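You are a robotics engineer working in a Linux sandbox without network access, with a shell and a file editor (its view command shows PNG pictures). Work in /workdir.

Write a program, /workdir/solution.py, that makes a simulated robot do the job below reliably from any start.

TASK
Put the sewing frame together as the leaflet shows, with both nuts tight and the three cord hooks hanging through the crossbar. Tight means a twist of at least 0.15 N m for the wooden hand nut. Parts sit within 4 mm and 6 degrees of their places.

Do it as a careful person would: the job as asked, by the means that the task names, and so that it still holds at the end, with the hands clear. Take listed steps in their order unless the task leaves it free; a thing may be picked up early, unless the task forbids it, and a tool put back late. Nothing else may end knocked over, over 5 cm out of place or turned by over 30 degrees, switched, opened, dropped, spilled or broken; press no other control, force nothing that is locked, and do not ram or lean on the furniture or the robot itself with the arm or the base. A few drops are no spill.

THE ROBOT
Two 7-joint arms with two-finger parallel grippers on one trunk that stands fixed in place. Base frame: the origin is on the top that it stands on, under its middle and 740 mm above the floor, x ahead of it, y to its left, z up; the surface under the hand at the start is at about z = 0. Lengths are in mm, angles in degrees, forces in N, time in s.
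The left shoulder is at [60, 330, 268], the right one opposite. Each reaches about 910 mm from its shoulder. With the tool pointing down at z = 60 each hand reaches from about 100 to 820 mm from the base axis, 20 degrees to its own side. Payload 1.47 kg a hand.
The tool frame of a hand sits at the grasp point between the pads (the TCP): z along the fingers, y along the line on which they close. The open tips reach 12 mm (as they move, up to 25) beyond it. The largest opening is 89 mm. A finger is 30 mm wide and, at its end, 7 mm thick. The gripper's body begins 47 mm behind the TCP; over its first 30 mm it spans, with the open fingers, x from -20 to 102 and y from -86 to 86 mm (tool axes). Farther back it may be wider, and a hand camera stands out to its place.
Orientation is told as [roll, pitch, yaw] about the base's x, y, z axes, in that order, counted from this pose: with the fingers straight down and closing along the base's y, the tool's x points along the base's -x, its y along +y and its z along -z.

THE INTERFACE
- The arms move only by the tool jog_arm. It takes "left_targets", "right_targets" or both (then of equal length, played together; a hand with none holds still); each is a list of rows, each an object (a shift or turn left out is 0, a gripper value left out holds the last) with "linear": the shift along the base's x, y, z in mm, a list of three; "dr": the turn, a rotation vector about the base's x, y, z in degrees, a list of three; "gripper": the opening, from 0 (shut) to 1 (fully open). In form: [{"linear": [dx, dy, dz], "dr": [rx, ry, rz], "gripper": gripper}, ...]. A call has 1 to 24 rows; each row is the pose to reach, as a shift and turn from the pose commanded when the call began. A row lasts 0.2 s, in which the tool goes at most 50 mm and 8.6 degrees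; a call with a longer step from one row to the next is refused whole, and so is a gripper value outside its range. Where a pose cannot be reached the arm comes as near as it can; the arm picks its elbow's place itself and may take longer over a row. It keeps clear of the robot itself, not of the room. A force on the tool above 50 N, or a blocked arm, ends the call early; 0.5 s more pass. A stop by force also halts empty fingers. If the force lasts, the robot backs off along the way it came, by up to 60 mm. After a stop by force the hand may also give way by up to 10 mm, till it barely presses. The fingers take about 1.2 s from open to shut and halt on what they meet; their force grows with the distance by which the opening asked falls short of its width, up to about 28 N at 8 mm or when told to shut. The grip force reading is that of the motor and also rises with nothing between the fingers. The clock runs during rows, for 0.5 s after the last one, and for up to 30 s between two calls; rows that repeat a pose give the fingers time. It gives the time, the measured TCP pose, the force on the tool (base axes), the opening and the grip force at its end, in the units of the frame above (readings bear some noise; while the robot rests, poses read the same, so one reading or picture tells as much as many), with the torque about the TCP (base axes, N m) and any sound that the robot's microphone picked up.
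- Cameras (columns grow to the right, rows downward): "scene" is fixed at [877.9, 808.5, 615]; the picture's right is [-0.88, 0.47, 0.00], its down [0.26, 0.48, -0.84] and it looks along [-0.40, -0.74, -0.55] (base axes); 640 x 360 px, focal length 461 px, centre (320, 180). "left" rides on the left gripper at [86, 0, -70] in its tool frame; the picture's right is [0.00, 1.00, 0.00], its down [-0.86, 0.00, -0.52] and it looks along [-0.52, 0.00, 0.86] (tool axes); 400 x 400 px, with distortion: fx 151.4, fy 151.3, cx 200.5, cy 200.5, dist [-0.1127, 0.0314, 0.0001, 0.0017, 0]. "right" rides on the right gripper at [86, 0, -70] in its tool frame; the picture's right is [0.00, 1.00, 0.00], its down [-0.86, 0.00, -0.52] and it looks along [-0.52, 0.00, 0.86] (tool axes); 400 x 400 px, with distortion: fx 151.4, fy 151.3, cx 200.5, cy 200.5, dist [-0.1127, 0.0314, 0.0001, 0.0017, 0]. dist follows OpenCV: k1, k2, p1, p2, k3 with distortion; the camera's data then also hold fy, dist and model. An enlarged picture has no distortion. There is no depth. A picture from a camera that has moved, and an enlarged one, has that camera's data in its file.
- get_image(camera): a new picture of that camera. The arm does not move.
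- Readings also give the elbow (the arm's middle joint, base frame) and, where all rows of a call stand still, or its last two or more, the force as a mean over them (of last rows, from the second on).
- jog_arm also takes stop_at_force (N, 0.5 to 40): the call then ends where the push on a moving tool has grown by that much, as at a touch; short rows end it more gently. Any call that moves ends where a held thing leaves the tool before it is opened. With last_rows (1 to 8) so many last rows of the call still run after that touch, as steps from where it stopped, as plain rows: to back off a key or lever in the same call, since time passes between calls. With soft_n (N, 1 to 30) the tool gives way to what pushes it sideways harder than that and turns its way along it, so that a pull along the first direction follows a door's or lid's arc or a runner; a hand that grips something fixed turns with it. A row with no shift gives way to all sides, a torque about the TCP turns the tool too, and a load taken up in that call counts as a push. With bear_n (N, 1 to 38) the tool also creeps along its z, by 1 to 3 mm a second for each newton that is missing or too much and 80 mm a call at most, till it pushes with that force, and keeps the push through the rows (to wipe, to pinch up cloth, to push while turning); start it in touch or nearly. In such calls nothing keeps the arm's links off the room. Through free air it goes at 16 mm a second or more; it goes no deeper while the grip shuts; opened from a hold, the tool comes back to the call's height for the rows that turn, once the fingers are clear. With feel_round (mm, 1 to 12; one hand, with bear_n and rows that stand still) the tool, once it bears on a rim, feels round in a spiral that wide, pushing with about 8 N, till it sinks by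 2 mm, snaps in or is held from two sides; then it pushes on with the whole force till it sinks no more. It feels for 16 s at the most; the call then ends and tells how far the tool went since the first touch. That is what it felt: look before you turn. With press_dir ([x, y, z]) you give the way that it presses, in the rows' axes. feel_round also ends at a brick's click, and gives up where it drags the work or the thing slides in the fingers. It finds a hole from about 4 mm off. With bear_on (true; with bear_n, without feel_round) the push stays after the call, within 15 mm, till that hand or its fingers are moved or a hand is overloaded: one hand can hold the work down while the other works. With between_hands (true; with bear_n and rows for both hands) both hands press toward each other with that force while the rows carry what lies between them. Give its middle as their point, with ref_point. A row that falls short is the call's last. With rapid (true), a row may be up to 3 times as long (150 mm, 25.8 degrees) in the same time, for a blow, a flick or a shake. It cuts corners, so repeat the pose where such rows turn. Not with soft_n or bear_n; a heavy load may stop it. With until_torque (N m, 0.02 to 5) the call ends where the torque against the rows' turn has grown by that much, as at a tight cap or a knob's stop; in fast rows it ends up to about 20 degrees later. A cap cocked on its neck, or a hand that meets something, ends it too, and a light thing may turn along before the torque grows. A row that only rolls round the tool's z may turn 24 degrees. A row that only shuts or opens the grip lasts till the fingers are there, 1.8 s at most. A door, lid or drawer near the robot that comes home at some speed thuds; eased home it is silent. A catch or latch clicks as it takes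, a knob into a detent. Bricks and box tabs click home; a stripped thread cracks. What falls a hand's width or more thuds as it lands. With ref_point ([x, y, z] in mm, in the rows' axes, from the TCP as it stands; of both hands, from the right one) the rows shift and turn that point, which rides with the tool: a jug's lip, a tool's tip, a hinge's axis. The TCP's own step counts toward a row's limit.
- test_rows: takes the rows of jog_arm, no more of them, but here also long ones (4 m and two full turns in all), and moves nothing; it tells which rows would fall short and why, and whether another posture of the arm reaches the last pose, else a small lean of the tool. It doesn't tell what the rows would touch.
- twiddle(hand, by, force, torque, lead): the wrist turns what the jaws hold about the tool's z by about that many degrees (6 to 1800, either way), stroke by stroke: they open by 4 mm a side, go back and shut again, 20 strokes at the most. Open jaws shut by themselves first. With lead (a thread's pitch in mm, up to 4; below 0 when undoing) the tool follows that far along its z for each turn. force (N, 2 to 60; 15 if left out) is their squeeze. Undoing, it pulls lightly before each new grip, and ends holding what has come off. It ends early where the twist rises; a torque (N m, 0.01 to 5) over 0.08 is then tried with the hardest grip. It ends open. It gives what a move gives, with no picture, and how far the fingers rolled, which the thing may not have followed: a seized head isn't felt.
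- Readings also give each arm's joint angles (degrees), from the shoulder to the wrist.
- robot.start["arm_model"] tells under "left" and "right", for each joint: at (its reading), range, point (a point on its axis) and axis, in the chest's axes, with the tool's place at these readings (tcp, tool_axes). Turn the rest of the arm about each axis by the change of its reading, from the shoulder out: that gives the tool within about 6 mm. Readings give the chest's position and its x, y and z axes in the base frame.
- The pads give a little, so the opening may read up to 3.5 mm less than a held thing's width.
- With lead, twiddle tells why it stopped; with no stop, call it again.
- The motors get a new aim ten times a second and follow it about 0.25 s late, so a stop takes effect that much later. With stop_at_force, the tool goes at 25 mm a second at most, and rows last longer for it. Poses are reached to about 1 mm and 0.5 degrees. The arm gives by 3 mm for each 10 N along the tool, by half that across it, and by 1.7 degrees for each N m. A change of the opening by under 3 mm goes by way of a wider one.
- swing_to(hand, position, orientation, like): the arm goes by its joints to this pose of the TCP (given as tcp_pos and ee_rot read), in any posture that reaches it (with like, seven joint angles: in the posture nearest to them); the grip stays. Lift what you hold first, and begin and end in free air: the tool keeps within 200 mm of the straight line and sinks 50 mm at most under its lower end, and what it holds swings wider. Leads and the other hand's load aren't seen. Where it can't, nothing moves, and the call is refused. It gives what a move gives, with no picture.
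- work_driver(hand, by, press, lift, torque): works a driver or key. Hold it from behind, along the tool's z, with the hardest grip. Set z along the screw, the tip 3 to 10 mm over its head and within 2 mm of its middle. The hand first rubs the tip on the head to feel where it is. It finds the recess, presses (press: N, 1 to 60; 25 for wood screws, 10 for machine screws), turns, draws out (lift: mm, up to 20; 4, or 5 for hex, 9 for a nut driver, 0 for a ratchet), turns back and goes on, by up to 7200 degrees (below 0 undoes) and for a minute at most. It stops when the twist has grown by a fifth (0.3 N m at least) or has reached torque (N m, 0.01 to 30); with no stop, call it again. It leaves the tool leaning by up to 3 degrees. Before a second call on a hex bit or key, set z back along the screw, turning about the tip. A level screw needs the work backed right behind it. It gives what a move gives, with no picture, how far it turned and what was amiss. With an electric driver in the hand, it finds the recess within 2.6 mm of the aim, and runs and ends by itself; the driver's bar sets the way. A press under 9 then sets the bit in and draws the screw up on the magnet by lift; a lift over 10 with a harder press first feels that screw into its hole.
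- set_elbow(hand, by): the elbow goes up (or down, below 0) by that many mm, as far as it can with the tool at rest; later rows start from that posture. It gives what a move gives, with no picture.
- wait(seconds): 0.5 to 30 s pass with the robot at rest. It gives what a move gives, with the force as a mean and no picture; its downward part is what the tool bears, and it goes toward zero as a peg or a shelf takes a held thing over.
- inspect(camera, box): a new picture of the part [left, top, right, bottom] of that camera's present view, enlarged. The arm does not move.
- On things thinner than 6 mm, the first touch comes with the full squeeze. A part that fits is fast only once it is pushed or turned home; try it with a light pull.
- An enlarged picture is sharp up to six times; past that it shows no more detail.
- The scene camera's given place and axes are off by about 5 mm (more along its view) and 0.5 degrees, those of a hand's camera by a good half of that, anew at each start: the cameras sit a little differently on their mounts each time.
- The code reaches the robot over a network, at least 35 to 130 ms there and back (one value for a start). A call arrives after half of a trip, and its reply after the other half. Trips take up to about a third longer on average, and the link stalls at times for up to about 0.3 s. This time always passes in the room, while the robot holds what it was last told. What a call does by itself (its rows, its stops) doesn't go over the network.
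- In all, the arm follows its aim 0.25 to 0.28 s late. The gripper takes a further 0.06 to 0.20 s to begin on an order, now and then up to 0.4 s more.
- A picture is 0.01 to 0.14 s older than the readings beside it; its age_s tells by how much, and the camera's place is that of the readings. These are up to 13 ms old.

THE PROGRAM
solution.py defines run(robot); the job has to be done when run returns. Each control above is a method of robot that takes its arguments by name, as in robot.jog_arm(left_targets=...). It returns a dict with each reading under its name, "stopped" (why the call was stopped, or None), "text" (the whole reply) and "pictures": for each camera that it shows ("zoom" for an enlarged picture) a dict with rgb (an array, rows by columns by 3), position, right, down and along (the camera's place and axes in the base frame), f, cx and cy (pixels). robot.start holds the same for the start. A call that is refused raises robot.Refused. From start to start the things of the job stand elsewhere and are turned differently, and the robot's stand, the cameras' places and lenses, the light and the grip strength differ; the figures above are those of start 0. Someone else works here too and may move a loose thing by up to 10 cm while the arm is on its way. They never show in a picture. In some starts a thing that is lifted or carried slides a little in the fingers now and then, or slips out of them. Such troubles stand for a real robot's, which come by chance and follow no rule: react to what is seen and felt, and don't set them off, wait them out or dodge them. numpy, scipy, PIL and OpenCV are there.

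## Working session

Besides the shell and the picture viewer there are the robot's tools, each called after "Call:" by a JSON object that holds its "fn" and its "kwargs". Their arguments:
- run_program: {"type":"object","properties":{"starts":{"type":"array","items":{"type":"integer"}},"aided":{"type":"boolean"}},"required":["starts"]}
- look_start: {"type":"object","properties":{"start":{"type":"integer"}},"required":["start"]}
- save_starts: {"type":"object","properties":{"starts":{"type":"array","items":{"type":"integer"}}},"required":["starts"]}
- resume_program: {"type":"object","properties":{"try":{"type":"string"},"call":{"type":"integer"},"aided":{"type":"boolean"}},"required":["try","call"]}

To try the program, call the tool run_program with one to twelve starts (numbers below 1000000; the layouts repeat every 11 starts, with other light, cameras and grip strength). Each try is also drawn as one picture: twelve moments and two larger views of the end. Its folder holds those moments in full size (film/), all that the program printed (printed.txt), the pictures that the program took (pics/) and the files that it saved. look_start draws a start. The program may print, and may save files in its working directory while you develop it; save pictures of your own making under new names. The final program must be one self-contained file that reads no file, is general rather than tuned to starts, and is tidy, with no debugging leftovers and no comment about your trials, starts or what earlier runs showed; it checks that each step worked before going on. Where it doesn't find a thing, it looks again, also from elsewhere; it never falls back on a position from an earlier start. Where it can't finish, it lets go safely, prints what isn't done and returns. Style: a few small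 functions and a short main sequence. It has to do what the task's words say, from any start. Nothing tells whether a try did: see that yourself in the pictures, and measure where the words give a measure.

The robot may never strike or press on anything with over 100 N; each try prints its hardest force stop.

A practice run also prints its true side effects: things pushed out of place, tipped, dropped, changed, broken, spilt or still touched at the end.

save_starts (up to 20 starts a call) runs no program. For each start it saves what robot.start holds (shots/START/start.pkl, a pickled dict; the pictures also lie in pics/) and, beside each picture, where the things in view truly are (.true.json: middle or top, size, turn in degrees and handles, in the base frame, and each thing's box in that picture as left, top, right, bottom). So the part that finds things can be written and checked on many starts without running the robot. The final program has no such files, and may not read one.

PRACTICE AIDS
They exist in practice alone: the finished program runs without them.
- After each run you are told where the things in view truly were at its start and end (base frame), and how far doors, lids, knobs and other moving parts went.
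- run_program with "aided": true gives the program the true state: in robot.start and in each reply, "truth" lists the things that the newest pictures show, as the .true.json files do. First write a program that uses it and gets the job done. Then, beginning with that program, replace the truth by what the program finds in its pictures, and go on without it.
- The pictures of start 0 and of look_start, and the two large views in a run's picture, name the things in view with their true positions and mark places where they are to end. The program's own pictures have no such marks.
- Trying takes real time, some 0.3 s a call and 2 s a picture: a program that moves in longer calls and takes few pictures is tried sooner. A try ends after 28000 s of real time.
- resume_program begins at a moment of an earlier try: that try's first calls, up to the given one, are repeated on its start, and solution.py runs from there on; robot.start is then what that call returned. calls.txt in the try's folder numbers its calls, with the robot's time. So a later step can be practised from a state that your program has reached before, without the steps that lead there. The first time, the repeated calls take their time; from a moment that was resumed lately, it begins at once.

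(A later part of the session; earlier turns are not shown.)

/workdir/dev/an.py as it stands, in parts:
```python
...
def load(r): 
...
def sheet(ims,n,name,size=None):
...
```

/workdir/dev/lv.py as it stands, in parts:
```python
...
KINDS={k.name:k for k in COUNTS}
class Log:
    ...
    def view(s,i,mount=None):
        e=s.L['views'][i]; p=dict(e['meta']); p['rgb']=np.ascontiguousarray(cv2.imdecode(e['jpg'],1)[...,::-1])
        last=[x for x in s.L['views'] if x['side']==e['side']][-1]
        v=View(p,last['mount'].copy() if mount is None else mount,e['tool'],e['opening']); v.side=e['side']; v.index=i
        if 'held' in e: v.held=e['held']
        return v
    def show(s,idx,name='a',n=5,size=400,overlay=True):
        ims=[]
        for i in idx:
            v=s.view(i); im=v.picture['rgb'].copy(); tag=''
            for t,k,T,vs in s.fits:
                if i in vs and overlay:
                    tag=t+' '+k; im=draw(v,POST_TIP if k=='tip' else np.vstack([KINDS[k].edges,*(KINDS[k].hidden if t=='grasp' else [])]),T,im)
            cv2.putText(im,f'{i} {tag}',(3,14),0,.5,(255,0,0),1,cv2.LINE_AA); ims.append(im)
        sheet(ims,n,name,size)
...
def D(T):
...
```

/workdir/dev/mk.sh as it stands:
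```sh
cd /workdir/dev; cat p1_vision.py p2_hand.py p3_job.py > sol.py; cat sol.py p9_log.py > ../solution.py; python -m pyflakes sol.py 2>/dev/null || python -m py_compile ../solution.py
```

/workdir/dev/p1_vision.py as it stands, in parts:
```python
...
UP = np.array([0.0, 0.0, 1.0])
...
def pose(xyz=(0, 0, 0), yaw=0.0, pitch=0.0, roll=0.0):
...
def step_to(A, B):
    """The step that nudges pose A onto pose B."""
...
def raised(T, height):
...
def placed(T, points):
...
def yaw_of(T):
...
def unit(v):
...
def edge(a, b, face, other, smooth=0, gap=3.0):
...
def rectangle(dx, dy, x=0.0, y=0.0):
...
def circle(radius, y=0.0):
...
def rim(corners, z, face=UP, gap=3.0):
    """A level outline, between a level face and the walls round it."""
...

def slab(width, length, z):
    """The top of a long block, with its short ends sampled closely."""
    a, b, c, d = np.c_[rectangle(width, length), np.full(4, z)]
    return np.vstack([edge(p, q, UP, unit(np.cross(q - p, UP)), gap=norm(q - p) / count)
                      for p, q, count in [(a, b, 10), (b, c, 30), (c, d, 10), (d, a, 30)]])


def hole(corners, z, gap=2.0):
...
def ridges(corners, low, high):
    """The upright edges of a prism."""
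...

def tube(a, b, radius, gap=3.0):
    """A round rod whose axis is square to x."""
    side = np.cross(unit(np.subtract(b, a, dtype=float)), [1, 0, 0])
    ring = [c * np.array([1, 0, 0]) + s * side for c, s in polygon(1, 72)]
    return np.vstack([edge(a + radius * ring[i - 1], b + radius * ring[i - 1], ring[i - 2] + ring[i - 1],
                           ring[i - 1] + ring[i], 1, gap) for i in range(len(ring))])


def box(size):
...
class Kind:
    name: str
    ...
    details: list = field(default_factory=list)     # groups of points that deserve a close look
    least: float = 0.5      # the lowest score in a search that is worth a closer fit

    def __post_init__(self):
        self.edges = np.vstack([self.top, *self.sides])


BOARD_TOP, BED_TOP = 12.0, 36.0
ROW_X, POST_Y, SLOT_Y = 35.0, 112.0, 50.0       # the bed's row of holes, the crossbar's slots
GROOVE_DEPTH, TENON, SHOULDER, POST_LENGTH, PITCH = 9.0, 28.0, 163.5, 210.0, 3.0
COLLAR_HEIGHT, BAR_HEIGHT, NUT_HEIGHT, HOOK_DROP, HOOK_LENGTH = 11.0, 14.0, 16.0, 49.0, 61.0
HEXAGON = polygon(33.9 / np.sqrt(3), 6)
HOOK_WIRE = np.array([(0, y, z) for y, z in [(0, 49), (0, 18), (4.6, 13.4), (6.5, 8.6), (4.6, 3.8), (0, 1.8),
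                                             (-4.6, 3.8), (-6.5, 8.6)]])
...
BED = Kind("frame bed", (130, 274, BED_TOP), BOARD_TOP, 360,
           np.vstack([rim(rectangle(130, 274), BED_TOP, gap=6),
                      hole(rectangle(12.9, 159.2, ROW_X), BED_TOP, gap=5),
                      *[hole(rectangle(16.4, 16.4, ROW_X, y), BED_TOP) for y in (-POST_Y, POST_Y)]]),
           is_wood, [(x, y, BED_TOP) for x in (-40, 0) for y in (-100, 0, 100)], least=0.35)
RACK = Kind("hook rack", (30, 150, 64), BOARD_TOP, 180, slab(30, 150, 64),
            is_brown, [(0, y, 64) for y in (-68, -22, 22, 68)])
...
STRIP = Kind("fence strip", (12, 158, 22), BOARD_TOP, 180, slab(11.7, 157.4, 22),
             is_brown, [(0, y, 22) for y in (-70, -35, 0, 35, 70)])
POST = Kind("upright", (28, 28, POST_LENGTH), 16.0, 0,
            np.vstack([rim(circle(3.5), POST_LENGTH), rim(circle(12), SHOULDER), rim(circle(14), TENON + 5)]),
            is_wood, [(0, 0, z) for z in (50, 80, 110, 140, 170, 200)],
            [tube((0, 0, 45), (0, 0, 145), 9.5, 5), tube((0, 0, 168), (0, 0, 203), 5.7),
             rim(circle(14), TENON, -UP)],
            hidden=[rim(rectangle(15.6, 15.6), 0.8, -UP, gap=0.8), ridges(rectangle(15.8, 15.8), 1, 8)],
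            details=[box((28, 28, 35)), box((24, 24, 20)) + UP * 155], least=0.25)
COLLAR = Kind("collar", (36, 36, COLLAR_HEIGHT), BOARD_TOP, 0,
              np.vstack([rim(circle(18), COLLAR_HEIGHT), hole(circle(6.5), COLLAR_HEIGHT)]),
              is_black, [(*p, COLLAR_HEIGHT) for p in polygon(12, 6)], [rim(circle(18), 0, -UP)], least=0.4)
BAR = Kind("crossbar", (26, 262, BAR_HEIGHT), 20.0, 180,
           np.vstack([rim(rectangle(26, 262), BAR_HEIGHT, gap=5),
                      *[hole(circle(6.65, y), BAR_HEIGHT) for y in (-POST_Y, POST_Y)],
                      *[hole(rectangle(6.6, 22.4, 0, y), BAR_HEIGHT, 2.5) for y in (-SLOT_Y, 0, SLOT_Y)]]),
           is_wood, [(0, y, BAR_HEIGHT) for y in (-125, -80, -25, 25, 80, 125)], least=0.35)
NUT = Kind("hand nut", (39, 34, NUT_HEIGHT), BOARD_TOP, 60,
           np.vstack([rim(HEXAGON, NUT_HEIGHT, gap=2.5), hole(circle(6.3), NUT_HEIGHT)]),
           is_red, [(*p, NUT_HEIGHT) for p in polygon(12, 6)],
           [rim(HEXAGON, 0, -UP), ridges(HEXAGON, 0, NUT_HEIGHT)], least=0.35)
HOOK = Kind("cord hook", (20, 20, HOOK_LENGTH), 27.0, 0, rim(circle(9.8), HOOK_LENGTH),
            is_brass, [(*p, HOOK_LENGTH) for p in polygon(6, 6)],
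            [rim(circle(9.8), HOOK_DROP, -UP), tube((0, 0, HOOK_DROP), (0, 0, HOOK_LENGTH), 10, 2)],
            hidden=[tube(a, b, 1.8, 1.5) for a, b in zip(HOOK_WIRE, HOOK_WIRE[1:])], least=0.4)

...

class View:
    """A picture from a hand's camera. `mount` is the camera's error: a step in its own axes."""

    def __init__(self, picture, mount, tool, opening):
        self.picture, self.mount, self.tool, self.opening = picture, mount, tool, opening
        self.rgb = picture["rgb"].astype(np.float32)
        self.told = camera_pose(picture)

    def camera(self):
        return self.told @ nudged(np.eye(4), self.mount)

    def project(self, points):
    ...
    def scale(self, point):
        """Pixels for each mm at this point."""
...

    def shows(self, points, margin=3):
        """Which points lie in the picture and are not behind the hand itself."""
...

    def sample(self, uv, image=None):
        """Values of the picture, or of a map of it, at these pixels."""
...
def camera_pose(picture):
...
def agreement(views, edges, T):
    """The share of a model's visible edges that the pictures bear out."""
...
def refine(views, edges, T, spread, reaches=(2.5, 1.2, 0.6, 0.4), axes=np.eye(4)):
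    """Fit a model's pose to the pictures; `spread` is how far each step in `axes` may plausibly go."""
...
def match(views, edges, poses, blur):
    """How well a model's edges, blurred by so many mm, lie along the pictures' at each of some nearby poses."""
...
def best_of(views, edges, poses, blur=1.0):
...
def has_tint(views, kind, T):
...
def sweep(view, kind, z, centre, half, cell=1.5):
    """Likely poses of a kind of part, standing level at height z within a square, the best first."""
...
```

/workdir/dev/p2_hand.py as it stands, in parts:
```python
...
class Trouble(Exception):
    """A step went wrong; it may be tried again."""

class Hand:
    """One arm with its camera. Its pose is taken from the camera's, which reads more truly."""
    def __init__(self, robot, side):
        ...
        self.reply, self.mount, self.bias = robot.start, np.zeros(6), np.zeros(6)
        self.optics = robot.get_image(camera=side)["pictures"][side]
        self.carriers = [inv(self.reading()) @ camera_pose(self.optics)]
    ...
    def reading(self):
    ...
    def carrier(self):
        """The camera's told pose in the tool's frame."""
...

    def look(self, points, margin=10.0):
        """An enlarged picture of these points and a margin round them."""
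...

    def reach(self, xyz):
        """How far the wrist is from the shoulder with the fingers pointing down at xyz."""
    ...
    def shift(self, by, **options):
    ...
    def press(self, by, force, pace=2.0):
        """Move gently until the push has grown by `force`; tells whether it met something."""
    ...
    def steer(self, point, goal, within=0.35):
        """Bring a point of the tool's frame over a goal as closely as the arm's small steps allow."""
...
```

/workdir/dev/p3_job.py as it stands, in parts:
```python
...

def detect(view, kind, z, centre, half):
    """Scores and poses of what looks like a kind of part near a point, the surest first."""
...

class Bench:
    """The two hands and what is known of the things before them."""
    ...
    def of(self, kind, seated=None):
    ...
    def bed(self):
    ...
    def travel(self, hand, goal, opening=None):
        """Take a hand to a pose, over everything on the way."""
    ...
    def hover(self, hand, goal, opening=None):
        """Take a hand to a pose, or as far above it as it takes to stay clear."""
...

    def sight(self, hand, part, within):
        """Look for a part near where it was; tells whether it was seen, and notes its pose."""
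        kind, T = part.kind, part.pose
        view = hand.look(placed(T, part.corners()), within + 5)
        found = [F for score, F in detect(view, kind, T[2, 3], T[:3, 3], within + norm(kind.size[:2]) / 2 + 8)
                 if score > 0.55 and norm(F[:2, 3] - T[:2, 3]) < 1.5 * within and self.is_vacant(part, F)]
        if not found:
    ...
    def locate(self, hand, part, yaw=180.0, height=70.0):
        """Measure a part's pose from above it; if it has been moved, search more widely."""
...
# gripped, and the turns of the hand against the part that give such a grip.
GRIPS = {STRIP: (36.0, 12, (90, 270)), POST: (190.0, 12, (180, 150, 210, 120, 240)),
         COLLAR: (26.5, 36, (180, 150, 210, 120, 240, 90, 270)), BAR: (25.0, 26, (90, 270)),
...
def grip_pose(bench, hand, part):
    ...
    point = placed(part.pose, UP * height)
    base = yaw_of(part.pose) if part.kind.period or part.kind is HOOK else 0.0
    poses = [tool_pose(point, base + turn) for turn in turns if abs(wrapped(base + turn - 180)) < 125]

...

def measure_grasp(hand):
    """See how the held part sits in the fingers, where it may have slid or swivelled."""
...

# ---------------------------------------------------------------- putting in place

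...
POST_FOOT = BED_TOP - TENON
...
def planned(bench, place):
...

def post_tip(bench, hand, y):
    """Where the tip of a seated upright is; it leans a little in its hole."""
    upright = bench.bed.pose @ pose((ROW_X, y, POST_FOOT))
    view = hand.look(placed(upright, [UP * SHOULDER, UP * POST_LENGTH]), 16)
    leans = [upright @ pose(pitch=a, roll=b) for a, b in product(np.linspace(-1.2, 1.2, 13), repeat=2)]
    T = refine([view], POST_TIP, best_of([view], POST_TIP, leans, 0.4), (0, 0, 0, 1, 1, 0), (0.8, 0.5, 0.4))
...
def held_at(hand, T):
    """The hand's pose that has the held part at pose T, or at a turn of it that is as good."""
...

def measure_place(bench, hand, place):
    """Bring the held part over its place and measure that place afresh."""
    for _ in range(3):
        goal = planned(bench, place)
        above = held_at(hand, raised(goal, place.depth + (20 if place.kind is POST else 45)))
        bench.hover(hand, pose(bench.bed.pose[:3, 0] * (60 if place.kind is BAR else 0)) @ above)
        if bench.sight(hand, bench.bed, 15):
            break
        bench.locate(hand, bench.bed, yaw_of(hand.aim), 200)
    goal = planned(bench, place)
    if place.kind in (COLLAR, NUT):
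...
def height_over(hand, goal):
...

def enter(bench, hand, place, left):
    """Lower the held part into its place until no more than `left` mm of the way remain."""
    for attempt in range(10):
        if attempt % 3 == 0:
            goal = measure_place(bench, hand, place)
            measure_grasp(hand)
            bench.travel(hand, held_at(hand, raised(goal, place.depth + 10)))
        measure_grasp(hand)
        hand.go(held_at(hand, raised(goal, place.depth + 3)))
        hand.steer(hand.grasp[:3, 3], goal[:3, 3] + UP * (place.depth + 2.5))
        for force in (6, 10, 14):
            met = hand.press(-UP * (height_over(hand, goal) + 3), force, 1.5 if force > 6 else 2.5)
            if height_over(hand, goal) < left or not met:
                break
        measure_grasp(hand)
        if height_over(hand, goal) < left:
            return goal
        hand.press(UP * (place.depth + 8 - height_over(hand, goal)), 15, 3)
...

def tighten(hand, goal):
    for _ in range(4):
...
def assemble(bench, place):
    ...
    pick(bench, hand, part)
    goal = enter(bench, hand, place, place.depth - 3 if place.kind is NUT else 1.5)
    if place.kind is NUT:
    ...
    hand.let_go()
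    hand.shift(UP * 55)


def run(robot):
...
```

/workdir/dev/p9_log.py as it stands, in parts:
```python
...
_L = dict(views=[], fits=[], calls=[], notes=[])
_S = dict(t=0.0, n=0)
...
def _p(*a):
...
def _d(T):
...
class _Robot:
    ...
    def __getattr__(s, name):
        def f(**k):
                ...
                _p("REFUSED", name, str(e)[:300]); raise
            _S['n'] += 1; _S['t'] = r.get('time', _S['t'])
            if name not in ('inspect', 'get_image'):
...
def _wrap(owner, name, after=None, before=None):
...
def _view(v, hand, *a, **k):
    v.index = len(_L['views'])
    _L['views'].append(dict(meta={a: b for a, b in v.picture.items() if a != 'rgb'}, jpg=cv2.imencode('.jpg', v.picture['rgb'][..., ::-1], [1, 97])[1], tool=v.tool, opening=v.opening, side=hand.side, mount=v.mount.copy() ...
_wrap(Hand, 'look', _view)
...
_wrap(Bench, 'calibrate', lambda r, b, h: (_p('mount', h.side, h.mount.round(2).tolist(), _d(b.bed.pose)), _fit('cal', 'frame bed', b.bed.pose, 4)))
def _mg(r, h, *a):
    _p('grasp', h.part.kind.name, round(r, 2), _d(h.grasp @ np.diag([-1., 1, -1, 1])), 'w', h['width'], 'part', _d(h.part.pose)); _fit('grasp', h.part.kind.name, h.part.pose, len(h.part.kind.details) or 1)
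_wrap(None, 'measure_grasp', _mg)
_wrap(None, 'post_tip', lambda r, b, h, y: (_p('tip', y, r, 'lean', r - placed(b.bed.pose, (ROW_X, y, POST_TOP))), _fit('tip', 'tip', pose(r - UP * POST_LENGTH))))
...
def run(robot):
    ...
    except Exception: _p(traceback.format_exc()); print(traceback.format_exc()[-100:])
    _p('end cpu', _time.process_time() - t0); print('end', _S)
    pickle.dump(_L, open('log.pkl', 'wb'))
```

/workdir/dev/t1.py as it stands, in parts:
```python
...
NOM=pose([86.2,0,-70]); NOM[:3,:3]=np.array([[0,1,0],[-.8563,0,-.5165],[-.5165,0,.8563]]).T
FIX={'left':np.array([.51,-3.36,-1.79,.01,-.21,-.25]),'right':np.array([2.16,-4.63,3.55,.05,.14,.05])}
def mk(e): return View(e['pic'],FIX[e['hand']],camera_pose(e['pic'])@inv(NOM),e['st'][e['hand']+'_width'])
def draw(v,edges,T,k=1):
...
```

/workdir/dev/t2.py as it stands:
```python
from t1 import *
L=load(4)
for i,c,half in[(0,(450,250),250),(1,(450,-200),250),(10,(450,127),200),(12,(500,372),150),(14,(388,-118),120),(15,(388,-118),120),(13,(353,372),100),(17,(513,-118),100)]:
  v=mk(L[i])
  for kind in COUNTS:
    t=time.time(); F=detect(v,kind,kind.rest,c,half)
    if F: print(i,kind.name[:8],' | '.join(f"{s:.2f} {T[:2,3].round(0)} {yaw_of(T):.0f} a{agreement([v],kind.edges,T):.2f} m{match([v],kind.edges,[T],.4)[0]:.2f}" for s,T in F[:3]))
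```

View /workdir/v/a.png

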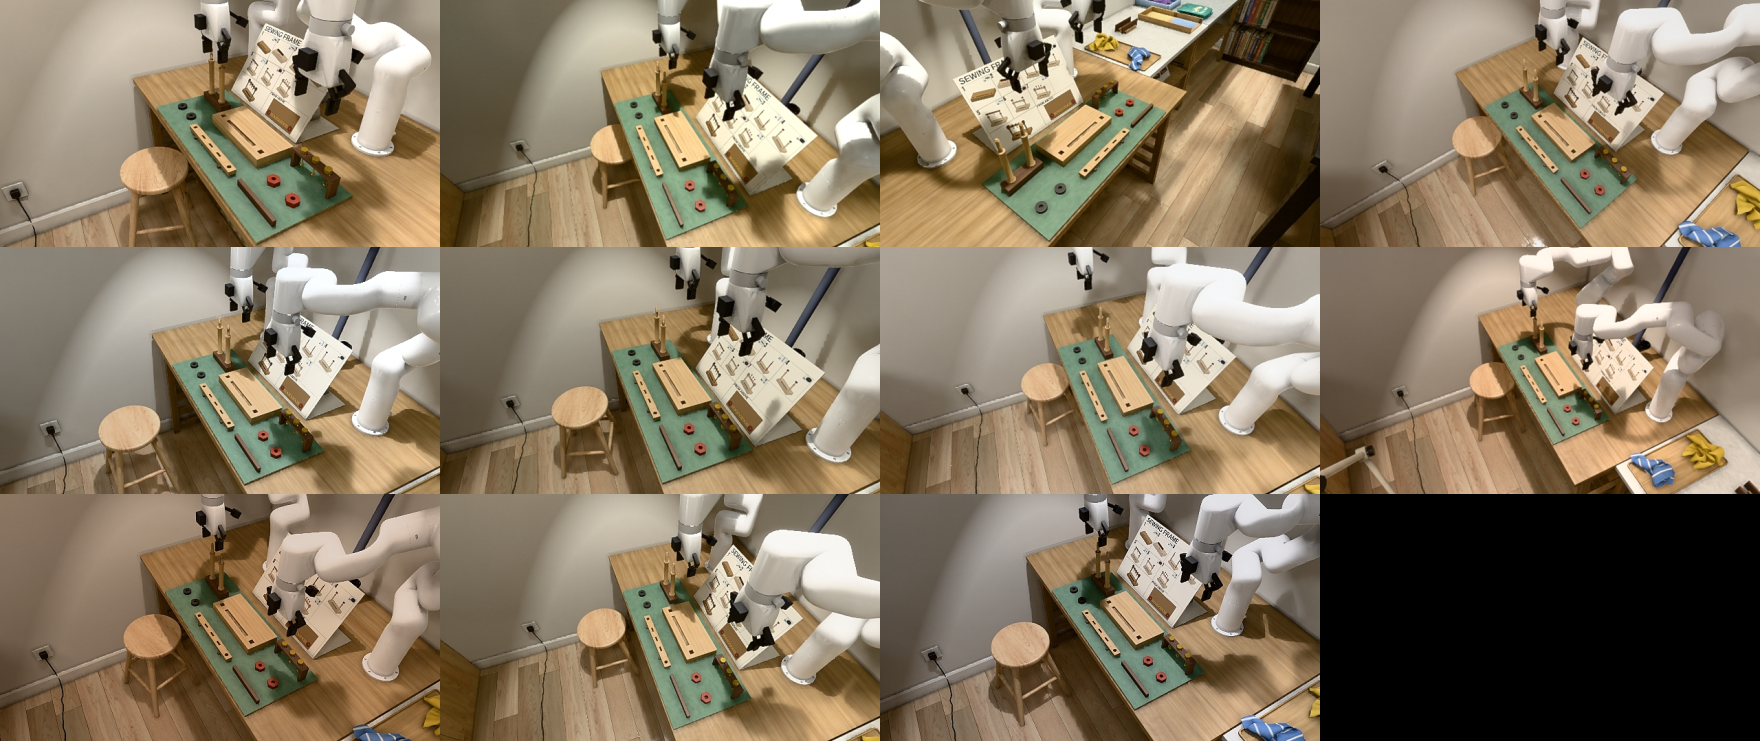

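```bash
cd /workdir/dev; python - <<'E'
s=open('p1_vision.py').read()
s=s.replace('''def tube(a, b''','''def flanks(corners, height):
    """The lower and upright edges of a prism."""
    return [rim(corners, 0, -UP, gap=5), ridges(corners, 0, height)]


def tube(a, b''')
s=s.replace('''for y in (-100, 0, 100)], least=0.35)''','''for y in (-100, 0, 100)],
           [rim(rectangle(130, 274), 0, -UP, gap=12)], least=0.35)''')
s=s.replace('''is_brown, [(0, y, 22) for y in (-70, -35, 0, 35, 70)])''','''is_brown, [(0, y, 22) for y in (-70, -35, 0, 35, 70)],
             [slab(11.7, 157.4, 0, -UP), ridges(rectangle(11.7, 157.4), 0, 22)])''')
s=s.replace("def slab(width, length, z):","def slab(width, length, z, face=UP):").replace("edge(p, q, UP, unit(np.cross(q - p, UP))","edge(p, q, face, unit(np.cross(q - p, UP))").replace("The top of a long block, with","The outline of a long block, with")
s=s.replace('''(-125, -80, -25, 25, 80, 125)], least=0.35)''','''(-125, -80, -25, 25, 80, 125)],
           flanks(rectangle(26, 262), BAR_HEIGHT), least=0.35)''')
s=s.replace("[rim(HEXAGON, 0, -UP), ridges(HEXAGON, 0, NUT_HEIGHT)], least","flanks(HEXAGON, NUT_HEIGHT), least")
s=s.replace('''    def __post_init__(self):
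        self.edges''','''    solid: list = None      # boxes inside it, which hide what lies behind

    def __post_init__(self):
        self.solid = self.solid or [box(np.subtract(self.size, 3)) + 1.5 * UP]
        self.edges''').replace("worth a closer fit\n\n    solid","worth a closer fit\n    solid")
s=s.replace("+ UP * 155], least=0.25)","+ UP * 155], least=0.25,\n            solid=[box((13.4, 13.4, 130)) + UP * 33, box((19.5, 19.5, 4)) + UP * TENON])")
s=s.replace("[rim(circle(18), 0, -UP)], least=0.4)","[rim(circle(18), 0, -UP)], least=0.4,\n              solid=[box((25, 25, 9)) + UP])")
s=s.replace("flanks(HEXAGON, NUT_HEIGHT), least=0.35)","flanks(HEXAGON, NUT_HEIGHT), least=0.35, solid=[box((24, 24, 14)) + UP])")
s=s.replace("HOOK_WIRE[1:])], least=0.4)","HOOK_WIRE[1:])], least=0.4,\n            solid=[box((13, 13, 10)) + UP * 50])")
a=s.index('class View'); b=s.index('    def camera(self)')
s=s[:a]+'''class View:
    """A picture. `mount` is the camera's error, a step in its own axes; `solids` are (pose, box) in the way."""

    def __init__(self, picture, mount, solids=(), tool=None):
        self.picture, self.mount, self.solids, self.tool = picture, mount, solids, tool
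        self.rgb = picture["rgb"].astype(np.float32)
        self.told = camera_pose(picture)

'''+s[b:]
a=s.index('    def shows'); b=s.index('    def sample')
s=s[:a]+'''    def shows(self, points, solids=()):
        """Which points lie in the picture with nothing known in front of them."""
        uv, eye = self.project(points), self.camera()[:3, 3]
        inside = np.all((uv > 3) & (uv < np.array(self.rgb.shape[1::-1]) - 4), axis=-1)
        for T, corners in [*self.solids, *solids]:
            start = placed(inv(T), eye)
            ray = placed(inv(T), np.asarray(points)[inside]) - start + 1e-6
            a, b = (corners[0] - start) / ray, (corners[-1] - start) / ray
            enter, leave = np.minimum(a, b).max(axis=-1), np.maximum(a, b).min(axis=-1)
            inside[inside] = ~((enter < leave) & (enter < 1) & (leave > 0))
        return inside

    def visible(self, edges, T):
        """The rows of a model that can be seen with the part at pose T."""
        ray = placed(inv(T), self.camera()[:3, 3]) - edges[:, :3]
        one, two = (ray * edges[:, 6:9]).sum(axis=1) > 0, (ray * edges[:, 9:12]).sum(axis=1) > 0
        edges = edges[np.where(edges[:, 12] > 0, one != two, one | two)]
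        return edges[self.shows(placed(T, edges[:, :3]), [(T, corners) for corners in self.own])]

'''+s[b:]
s=s.replace("        self.told = camera_pose(picture)\n","        self.told = camera_pose(picture)\n        self.own = []       # the solid boxes of the part that is looked at\n")
open('p1_vision.py','w').write(s)

s=open('p2_hand.py').read()
a=s.index('    def look'); b=s.index('    def reach')
s=s[:a]+'''    def look(self, points, margin=10.0, solids=()):
        """An enlarged picture of these points and a margin round them."""
        wide = View(self.optics, self.mount)
        wide.told = self.pose() @ self.carrier()
        picture = enlarge(self.robot, self.side, wide, points, margin)
        tool = camera_pose(picture) @ inv(self.carrier())
        self.bias = step_to(self.reading(), tool)
        half = self["width"] / 2
        body = [box((32, 14, 51)) + (0, s * (half + 7), -25) for s in (-1, 1)]
        body += [box((40, 41, 35)) + (0, s * (half + 24.5), -47) for s in (-1, 1)] + [box((80, 180, 156)) - UP * 200]
        return View(picture, self.mount, [*solids, *[(tool, corners) for corners in body]], tool)

'''+s[b:]
s=s.replace('''class Hand:''','''def enlarge(robot, camera, wide, points, margin):
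    """A new picture of the part of a camera's wide view that holds these points."""
    uv, size = wide.project(np.array(points)), np.array(wide.rgb.shape[1::-1])
    half = np.ptp(uv, axis=0) / 2 + margin * wide.scale(np.mean(points, axis=0))
    half = size * np.clip((half / size).max(), 0.06, 0.5)
    middle = np.clip((uv.min(axis=0) + uv.max(axis=0)) / 2, half, size - half)
    frame = [int(v) for v in (*(middle - half), *(middle + half))]
    return robot.inspect(camera=camera, box=frame)["pictures"]["zoom"]


class Hand:''')
s=s.replace('robot.get_image(camera=side)["pictures"][side]','robot.start["pictures"][side]')
open('p2_hand.py','w').write(s)

s=open('p3_job.py').read()
a=s.index('def detect'); b=s.index('class Bench')
s=s[:a]+'''def detect(view, kind, z, centre, half, guesses=()):
    """Scores and poses of what looks like a kind of part near a point, the surest first."""
    cell = 2.5 if kind is BED else 1.5 if half > 60 else 1.0
    around = rim(rectangle(kind.size[0] + 24, kind.size[1] + 24), BOARD_TOP - z, gap=10)[:, :3]
    turns = np.linspace(-1, 1, 7) * 300 / norm(kind.size[:2]) if kind.period else [0]
    nearby = [pose((x, y, 0), turn) for x, y, turn in product((-cell, 0, cell), (-cell, 0, cell), turns)]
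    swept = [T for score, T in sweep(view, kind, z, centre, half, cell) if score > kind.least]
    found = []
    for T in [T for T in [*guesses, *swept] if has_tint([view], kind, T)][:8]:
        T = best_of([view], kind.edges, T @ np.array(nearby), 0.8)
        T = refine([view], kind.edges, T, (5, 5, 0, 0, 0, 5 if kind.period else 0), (1.5, 0.7, 0.4))
        red, green, _ = view.sample(view.project(placed(T, around))).T
        if agreement([view], kind.edges, T) > 0.55:
            found.append((match([view], kind.edges, [T], 0.4)[0] + 0.2 * np.mean(green > red), T))
    return sorted(found, key=lambda f: -f[0])


'''+s[b:]
s=s.replace('''    def sight(self, hand, part, within):''','''    def look(self, hand, part, points, margin):
        """An enlarged picture of points on a part, with what is known to stand in the way."""
        if hand.part:
            hand.part.pose = hand.pose() @ hand.grasp
        view = hand.look(points, margin, [(p.pose, corners) for p in self.parts for corners in p.kind.solid
                                          if p is not part and not p.lost])
        view.own = part.kind.solid if part.kind in (POST, HOOK) else []
        return view

    def sight(self, hand, part, within):''')
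s=s.replace("view = hand.look(placed(T, part.corners()), within + 5)","view = self.look(hand, part, placed(T, part.corners()), within + 5)")
s=s.replace("within + norm(kind.size[:2]) / 2 + 8)\n                 if score > 0.55","within + norm(kind.size[:2]) / 2 + 8, [T])\n                 if score > 0.45")
s=s.replace("POST: (190.0, 12, (180, 150, 210, 120, 240))","POST: (190.0, 12, (191, 169, 214, 146))")
s=s.replace('''    base = yaw_of(part.pose) if part.kind.period or part.kind is HOOK else 0.0
''','''    base = yaw_of(part.pose)
''')
a=s.index('def measure_grasp'); b=s.index('# ---------------------------------------------------------------- putting')
s=s[:a]+'''def measure_grasp(bench, hand):
    """See how the held part sits in the fingers, where it may have slid or swivelled."""
    part, kind = hand.part, hand.part.kind
    T = hand.pose() @ hand.grasp
    views = [bench.look(hand, part, placed(T, points), 14) for points in kind.details or [part.corners()]]
    tool = views[-1].tool
    T = tool @ hand.grasp
    edges = np.vstack([kind.edges, *kind.hidden])
    if kind.hidden:
        T = best_of(views, np.vstack(kind.hidden), [T @ pose(yaw=turn) for turn in np.arange(-21, 21.1, 1.5)], 0.4)
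    T = refine(views, edges, T, (0.3, 0.3, 0.1, 0.1, 0.1, 5 if kind.period or kind.hidden else 0), (0.8, 0.5), tool)
    hand.grasp = inv(tool) @ T
    part.pose = T
    return agreement(views, edges, T)


'''+s[b:]
s=s.replace('''def post_tip(bench, hand, y):
    """Where the tip of a seated upright is; it leans a little in its hole."""
    upright = bench.bed.pose @ pose((ROW_X, y, POST_FOOT))
    view = hand.look(placed(upright, [UP * SHOULDER, UP * POST_LENGTH]), 16)''','''def post_tip(bench, hand, y):
    """Where the tip of a seated upright is; it leans a little in its hole."""
    upright = bench.bed.pose @ pose((ROW_X, y, POST_FOOT))
    post = min(bench.of(POST), key=lambda p: norm(p.pose[:3, 3] - upright[:3, 3]))
    view = bench.look(hand, post, placed(upright, [UP * SHOULDER, UP * POST_LENGTH]), 16)''')
a=s.index('def measure_place'); b=s.index('    goal = planned(bench, place)\n    if place.kind in (COLLAR, NUT)')
s=s[:a]+'''def measure_place(bench, hand, place):
    """Bring the held part near its place, long parts over the plain board, and measure both afresh."""
    aside = {STRIP: (62, 0, 25), POST: (66, 0, 20), BAR: (60, 0, 25)}.get(place.kind, (0, 0, 45))
    for _ in range(3):
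        bench.hover(hand, held_at(hand, raised(planned(bench, place) @ pose(aside), place.depth)))
        if bench.sight(hand, bench.bed, 8):
            break
        bench.locate(hand, bench.bed, yaw_of(hand.aim), 200)
    measure_grasp(bench, hand)
'''+s[b:]
a=s.index('def enter'); b=s.index('def tighten')
s=s[:a]+'''def enter(bench, hand, place, left):
    """Lower the held part into its place until no more than `left` mm of the way remain."""
    for attempt in range(4):
        goal = measure_place(bench, hand, place)
        bench.travel(hand, held_at(hand, raised(goal, place.depth + 5)))
        hand.steer(hand.grasp[:3, 3], goal[:3, 3] + UP * (place.depth + 4), 0.5)
        for force in (5, 9, 13):
            met = hand.press(-UP * (height_over(hand, goal) + 3), force, 2.5)
            if height_over(hand, goal) < left or not met:
                return goal
        if height_over(hand, goal) < place.depth - 8:
            return goal
        hand.press(UP * (place.depth + 8 - height_over(hand, goal)), 15, 4)
    raise Trouble(f"the {place.kind.name} does not go into its place")


'''+s[b:]
s=s.replace("place.depth - 3 if place.kind is NUT else 1.5","place.depth - 4 if place.kind is NUT else 1.5")
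s=s.replace('''    hand.shift(UP * 55)
''','''    hand.shift(UP * 55)
    bench.look(hand, part, placed(part.pose, part.corners()), 20)
''')
open('p3_job.py','w').write(s)

s=open('p9_log.py').read()
s=s.replace("tool=v.tool, opening=v.opening, side=hand.side,","tool=v.tool, solids=v.solids, truth=_S.get('truth'), held=(hand.part.kind.name, hand.grasp.copy()) if hand.part else None, side=hand.side,")
s=s.replace("_S['t'] = r.get('time', _S['t'])","_S['t'] = r.get('time', _S['t']); _S['truth'] = r.get('truth')")
s=s.replace("def _mg(r, h, *a):\n","""def _truth(h, T):
    name = {'hand nut': 'wooden hand nut'}.get(h.part.kind.name, h.part.kind.name); c = placed(T, UP * h.part.kind.size[2] / 2)
    t = [x for x in _S.get('truth') or [] if x['name'] == name]
    if not t: return ''
    t = min(t, key=lambda x: norm(np.array(x['centre']) - c))
    return f"TRUE-est {np.array(t['centre']) - c} yaw {t['yaw'] - 90} tilt {t.get('tilt')}"
def _mg(r, b, h, *a):
    tr = _truth(h, h.part.pose)
""").replace("'part', _d(h.part.pose));","'yaw', round(yaw_of(h.part.pose), 1), tr);")
s=s.replace("_wrap(None, 'measure_grasp', _mg)","""    if h.part.kind in (POST, HOOK, STRIP): _scene(h.robot, placed(h.part.pose, h.part.corners() * [1, 1, 0.5 if h.part.kind is POST else 1]))
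def _scene(robot, pts):
    p = enlarge(robot, 'scene', View(robot.start['pictures']['scene'], np.zeros(6)), pts, 15)
    _L['views'].append(dict(meta={a: b for a, b in p.items() if a != 'rgb'}, jpg=cv2.imencode('.jpg', p['rgb'][..., ::-1], [1, 97])[1], tool=None, solids=[], side='scene', mount=np.zeros(6), t=_S['t']))
_wrap(None, 'measure_grasp', _mg)
_wrap(Bench, 'survey', lambda r, b: _scene(b.hands[0].robot, placed(b.bed.pose, b.bed.corners())))
_wrap(None, 'enter', lambda r, b, h, p, *a: (_p('entered, left', round(height_over(h, r), 1)), _scene(h.robot, placed(r, h.part.corners() * [1, 1, 0.5 if h.part.kind is POST else 1]))))""")
s=s.replace("print('end', _S)","print('end', _S['t'])")
open('p9_log.py','w').write(s)
s=open('lv.py').read()
s=s.replace("v=View(p,last['mount'].copy() if mount is None else mount,e['tool'],e['opening'])","v=View(p,last['mount'].copy() if mount is None else mount,e.get('solids',()),e['tool']); v.truth=e.get('truth')")
s=s.replace("tag=t+' '+k;","tag=t+' '+k; v.own=KINDS[k].solid if k in('upright','cord hook') else [];")
open('lv.py','w').write(s)
s=open('t1.py').read()
s=s.replace("View(e['pic'],FIX[e['hand']],camera_pose(e['pic'])@inv(NOM),e['st'][e['hand']+'_width'])","View(e['pic'],FIX[e['hand']],(),camera_pose(e['pic'])@inv(NOM))")
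open('t1.py','w').write(s)
E
sh mk.sh
cat > t3.py <<'E'
from lv import *
import t1
t1.FIX['left'][:]=[0.06, -3.89, -1.83, -0.09, -0.22, -0.13]; t1.FIX['right'][:]=[2.38, -4.02, 3.1, 0.07, 0.19, 0.0]
L6=t1.load(6); L4=t1.load(4)
def crop(v,edges,T,pts,k=3):
    im=cv2.resize(v.picture['rgb'],None,fx=k,fy=k,interpolation=cv2.INTER_CUBIC)
    rows=v.visible(edges,T)
    for u in v.project(placed(T,rows[:,:3])): cv2.circle(im,(int((u[0]+.5)*k*16-8),int((u[1]+.5)*k*16-8)),20,(0,0,255),-1,cv2.LINE_AA,4)
    uv=(v.project(placed(T,pts))*k); c=uv.mean(0).astype(int); h=int(np.ptp(uv,axis=0).max()/2)+20
    im=np.pad(im,((h,h),(h,h),(0,0))); return cv2.resize(im[c[1]:c[1]+2*h,c[0]:c[0]+2*h],(400,400))
if __name__=='__main__':
  E=np.vstack([POST.edges,*POST.hidden]); ims=[]
  v=t1.mk(L6[0]); v.own=POST.solid
  T=pose((387.7,-158.5,77)); T=refine([v],E,T,(3,3,0,0,0,3)); print(D(T))
  ims.append(crop(v,E,T,box((28,28,45))))
  vs=[t1.mk(L4[i]) for i in (14,15,16,18)]
  for v in vs: v.own=POST.solid
  T=refine(vs,POST.edges,pose((387.7,-157.7,16)),(3,3,0,.5,.5,0)); print(D(T))
  for v in vs[:2]: ims.append(crop(v,POST.edges,T,box((28,28,25))+UP*25,5))
  ims.append(crop(vs[3],POST.edges,T,box((28,28,25))+UP*25,5))
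  for v in vs[:3]: ims.append(crop(v,POST.edges,T,box((24,24,60))+UP*150,4))
  sheet(ims,4,'b')
E
python t3.py && python t2.py | head -12
```

```text
[ 386.2 -159.8   77. ] rpy[ 0.   0.  -0.1]
[ 386.6 -157.9   16. ] rpy[0.1 0.2 0. ]
0 frame be 0.96 [397. 127.] -0 a1.00 m0.85 | 0.58 [397. 160.] 0 a0.75 m0.48 | 0.58 [397.  87.] -0 a0.68 m0.48
0 crossbar 1.01 [537. 126.] -0 a1.00 m0.82 | 0.71 [537. 114.] 180 a0.81 m0.51 | 0.67 [537. 152.] 0 a0.73 m0.48
0 hook rac 0.81 [354. 372.] -1 a0.99 m0.70 | 0.81 [529. 190.] 0 a0.93 m0.63 | 0.75 [446. 142.] 1 a0.79 m0.67
0 stand 0.65 [443. 194.] 4 a0.81 m0.54 | 0.49 [239. 100.] 1 a0.84 m0.49
0 fence st 0.81 [539. 373.] 1 a0.97 m0.61 | 0.71 [429. 116.] 0 a0.93 m0.71 | 0.63 [429. 123.] -0 a0.87 m0.63
0 upright 0.18 [215.  27.] -0 a0.70 m0.18 | 0.14 [266.  80.] -0 a0.65 m0.14
0 hand nut 0.92 [452. 332.] 0 a0.95 m0.72 | 0.87 [452. 412.] -2 a0.95 m0.67
0 cord hoo 0.91 [353. 417.] -0 a0.86 m0.81 | 0.77 [352. 327.] -0 a1.00 m0.69 | 0.73 [351. 373.] -0 a1.00 m0.63
1 hook rac 0.61 [ 406. -131.] 1 a0.80 m0.51
1 stand 0.72 [ 388. -118.] 0 a0.84 m0.56 | 0.71 [ 390. -131.] 3 a0.91 m0.58 | 0.63 [ 390. -148.] 3 a0.86 m0.52
1 fence st 0.56 [ 410. -104.] 172 a0.85 m0.43
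1 upright 0.67 [536.  -2.] -0 a0.77 m0.50 | 0.41 [ 387. -157.] -0 a0.89 m0.34 | 0.26 [ 430. -195.] -0 a0.56 m0.14
```

View /workdir/v/b.png

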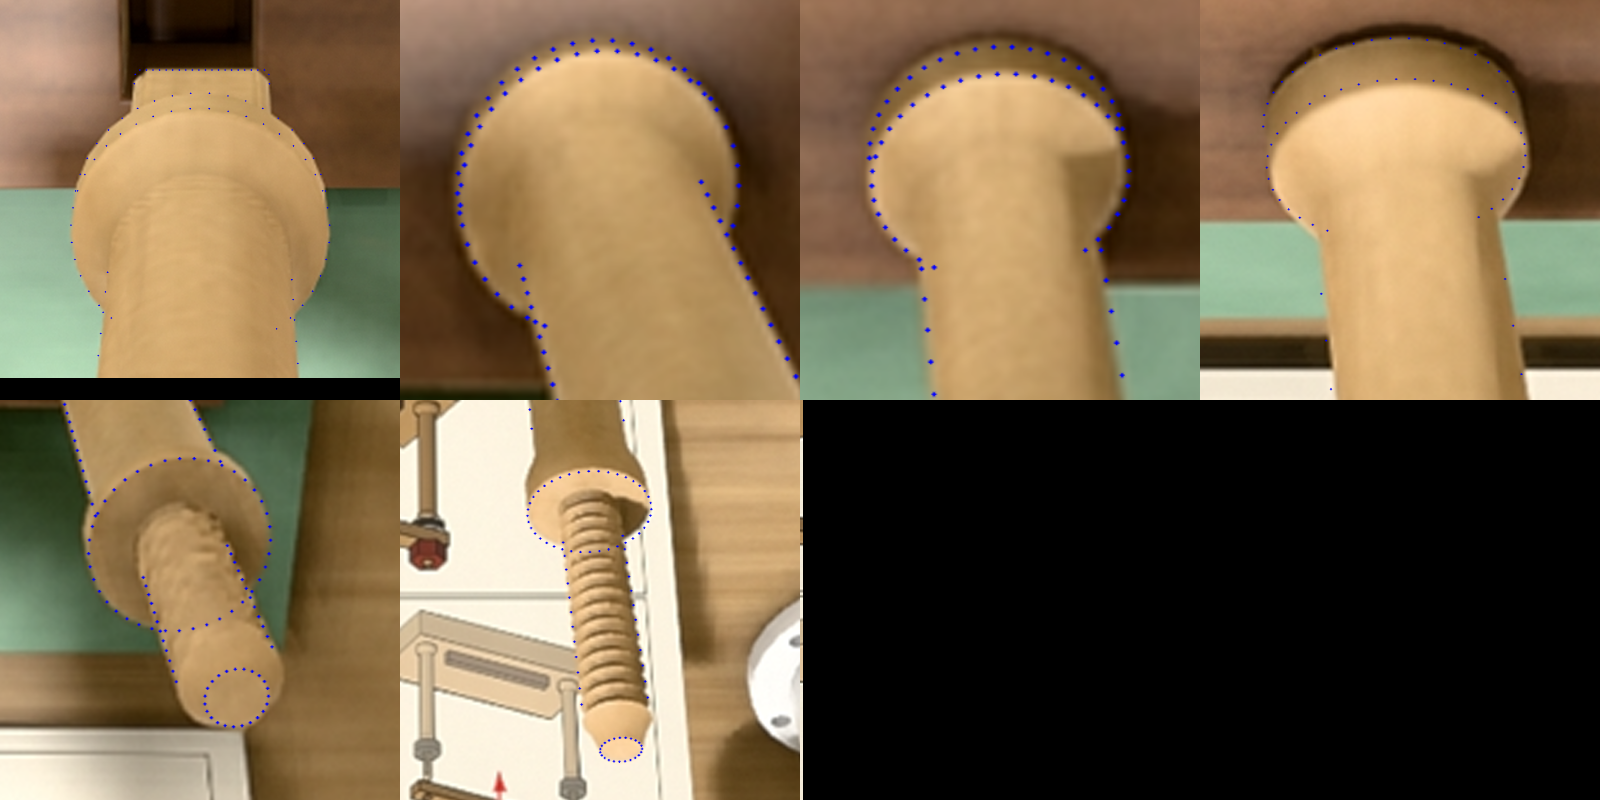

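```bash
cd /workdir/dev; python - <<'E'
s=open('p1_vision.py').read()
s=s.replace("rim(circle(14), TENON + 5)","rim(circle(14), TENON + 6)")
s=s.replace("rim(circle(14), TENON, -UP)],","rim(circle(14), TENON, -UP), rim(circle(12), SHOULDER - 4, -UP), rim(circle(6), POST_LENGTH - 6)],")
s=s.replace("hidden=[rim(rectangle(15.6, 15.6), 0.8, -UP, gap=0.8), ridges(rectangle(15.8, 15.8), 1, 8)],","hidden=[rim(TENON_CORNERS, 0.5, -UP, gap=0.8), ridges(TENON_CORNERS, 2, 14)],")
s=s.replace("HOOK_WIRE = ","TENON_CORNERS = np.array([placed(pose(yaw=turn), (8, y, 0))[:2] for turn in range(0, 360, 90) for y in (-6.8, 6.8)])\nHOOK_WIRE = ",1)
open('p1_vision.py','w').write(s)
E
sh mk.sh; python t3.py
```

```text
[ 386.1 -159.8   77. ] rpy[0.  0.  0.1]
[ 386.9 -158.    16. ] rpy[0.  0.1 0. ]
```

Call:
{"fn": "run_program", "kwargs": {"starts": [0,1], "aided": true}}

```text
start 0: the program ran to its end; ended at 161 s after 108 calls; force stops 0; side effects: sewing fence is still touched; picture: runs/008_start0/film.png
truly, at the start (base frame, mm): upright middle [388.0, -158.0, 121.0], turned 90.0 degrees; upright middle [388.0, -78.0, 121.0], turned 90.0 degrees; collar middle [513.0, -158.0, 18.0], turned 90.0 degrees; collar middle [513.0, -78.0, 18.0], turned 90.0 degrees; crossbar middle [538.0, 127.0, 27.0], turned 90.0 degrees; cord hook middle [353.0, 327.0, 57.0], turned 90.0 degrees; cord hook middle [353.0, 372.0, 57.0], turned 90.0 degrees; cord hook middle [353.0, 417.0, 57.0], turned 90.0 degrees; fence strip middle [538.0, 372.0, 23.0], turned 90.0 degrees; wooden hand nut middle [453.0, 332.0, 20.0], turned 90.0 degrees; wooden hand nut middle [453.0, 412.0, 20.0], turned 90.0 degrees; frame bed middle [398.0, 127.0, 30.0], turned 90.0 degrees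; green work board middle [448.0, 127.0, 38.0], turned 90.0 degrees; leaflet middle [180.0, 4.0, 133.0], turned 90.0 degrees
truly, at the end (base frame, mm): upright middle [388.0, -158.0, 121.0], turned 90.0 degrees; upright middle [388.0, -78.0, 121.0], turned 90.0 degrees; collar middle [513.0, -158.0, 18.0], turned 90.0 degrees; collar middle [513.0, -78.0, 18.0], turned 90.0 degrees; crossbar middle [538.0, 127.0, 27.0], turned 90.0 degrees; cord hook middle [353.0, 327.0, 57.0], turned 90.0 degrees; cord hook middle [353.0, 372.0, 57.0], turned 90.0 degrees; cord hook middle [353.0, 417.0, 57.0], turned 90.0 degrees; fence strip middle [426.0, 134.0, 61.0], turned 89.0 degrees; wooden hand nut middle [453.0, 332.0, 20.0], turned 90.0 degrees; wooden hand nut middle [453.0, 412.0, 20.0], turned 90.0 degrees; frame bed middle [391.0, 133.0, 30.0], turned 89.0 degrees; green work board middle [448.0, 127.0, 38.0], turned 90.0 degrees; leaflet middle [180.0, 4.0, 133.0], turned 90.0 degrees
d.name} does not go into its place")
<run_path>.Trouble: the fence strip does not go into its place

end 161.2

start 1: the program ran to its end; ended at 323 s after 215 calls; force stops 0; side effects: none; picture: runs/008_start1/film.png
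truly, at the start (base frame, mm): upright middle [388.0, -358.0, 121.0], turned 90.0 degrees; upright middle [388.0, -278.0, 121.0], turned 90.0 degrees; collar middle [513.0, -358.0, 18.0], turned 90.0 degrees; collar middle [513.0, -278.0, 18.0], turned 90.0 degrees; crossbar middle [538.0, -73.0, 27.0], turned 90.0 degrees; cord hook middle [353.0, 127.0, 57.0], turned 90.0 degrees; cord hook middle [353.0, 172.0, 57.0], turned 90.0 degrees; cord hook middle [353.0, 217.0, 57.0], turned 90.0 degrees; fence strip middle [538.0, 172.0, 23.0], turned 90.0 degrees; wooden hand nut middle [453.0, 132.0, 20.0], turned 90.0 degrees; wooden hand nut middle [453.0, 212.0, 20.0], turned 90.0 degrees; frame bed middle [398.0, -73.0, 30.0], turned 90.0 degrees; green work board middle [448.0, -73.0, 38.0], turned 90.0 degrees; leaflet middle [171.0, 26.0, 133.0], turned 90.0 degrees
truly, at the end (base frame, mm): upright middle [433.0, -185.0, 125.0], turned 90.0 degrees; upright middle [433.0, 39.0, 125.0], turned 90.0 degrees; collar middle [434.0, -185.0, 189.0], turned 90.0 degrees; collar middle [433.0, 39.0, 189.0], turned 90.0 degrees; crossbar middle [433.0, -73.0, 201.0], turned 90.0 degrees; cord hook middle [353.0, 127.0, 57.0], turned 90.0 degrees; cord hook middle [353.0, 172.0, 57.0], turned 90.0 degrees; cord hook middle [353.0, 217.0, 57.0], turned 90.0 degrees; fence strip middle [433.0, -73.0, 50.0], turned 90.0 degrees; wooden hand nut middle [453.0, 132.0, 20.0], turned 90.0 degrees; wooden hand nut middle [453.0, 212.0, 20.0], turned 90.0 degrees; leaflet middle [179.0, 29.0, 133.0], turned 88.0 degrees; frame bed middle [398.0, -73.0, 30.0], turned 90.0 degrees; green work board middle [448.0, -73.0, 38.0], turned 90.0 degrees
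e(f"the {part.kind.name} is not where it was")
<run_path>.Trouble: the hand nut is not where it was

end 323.1
```

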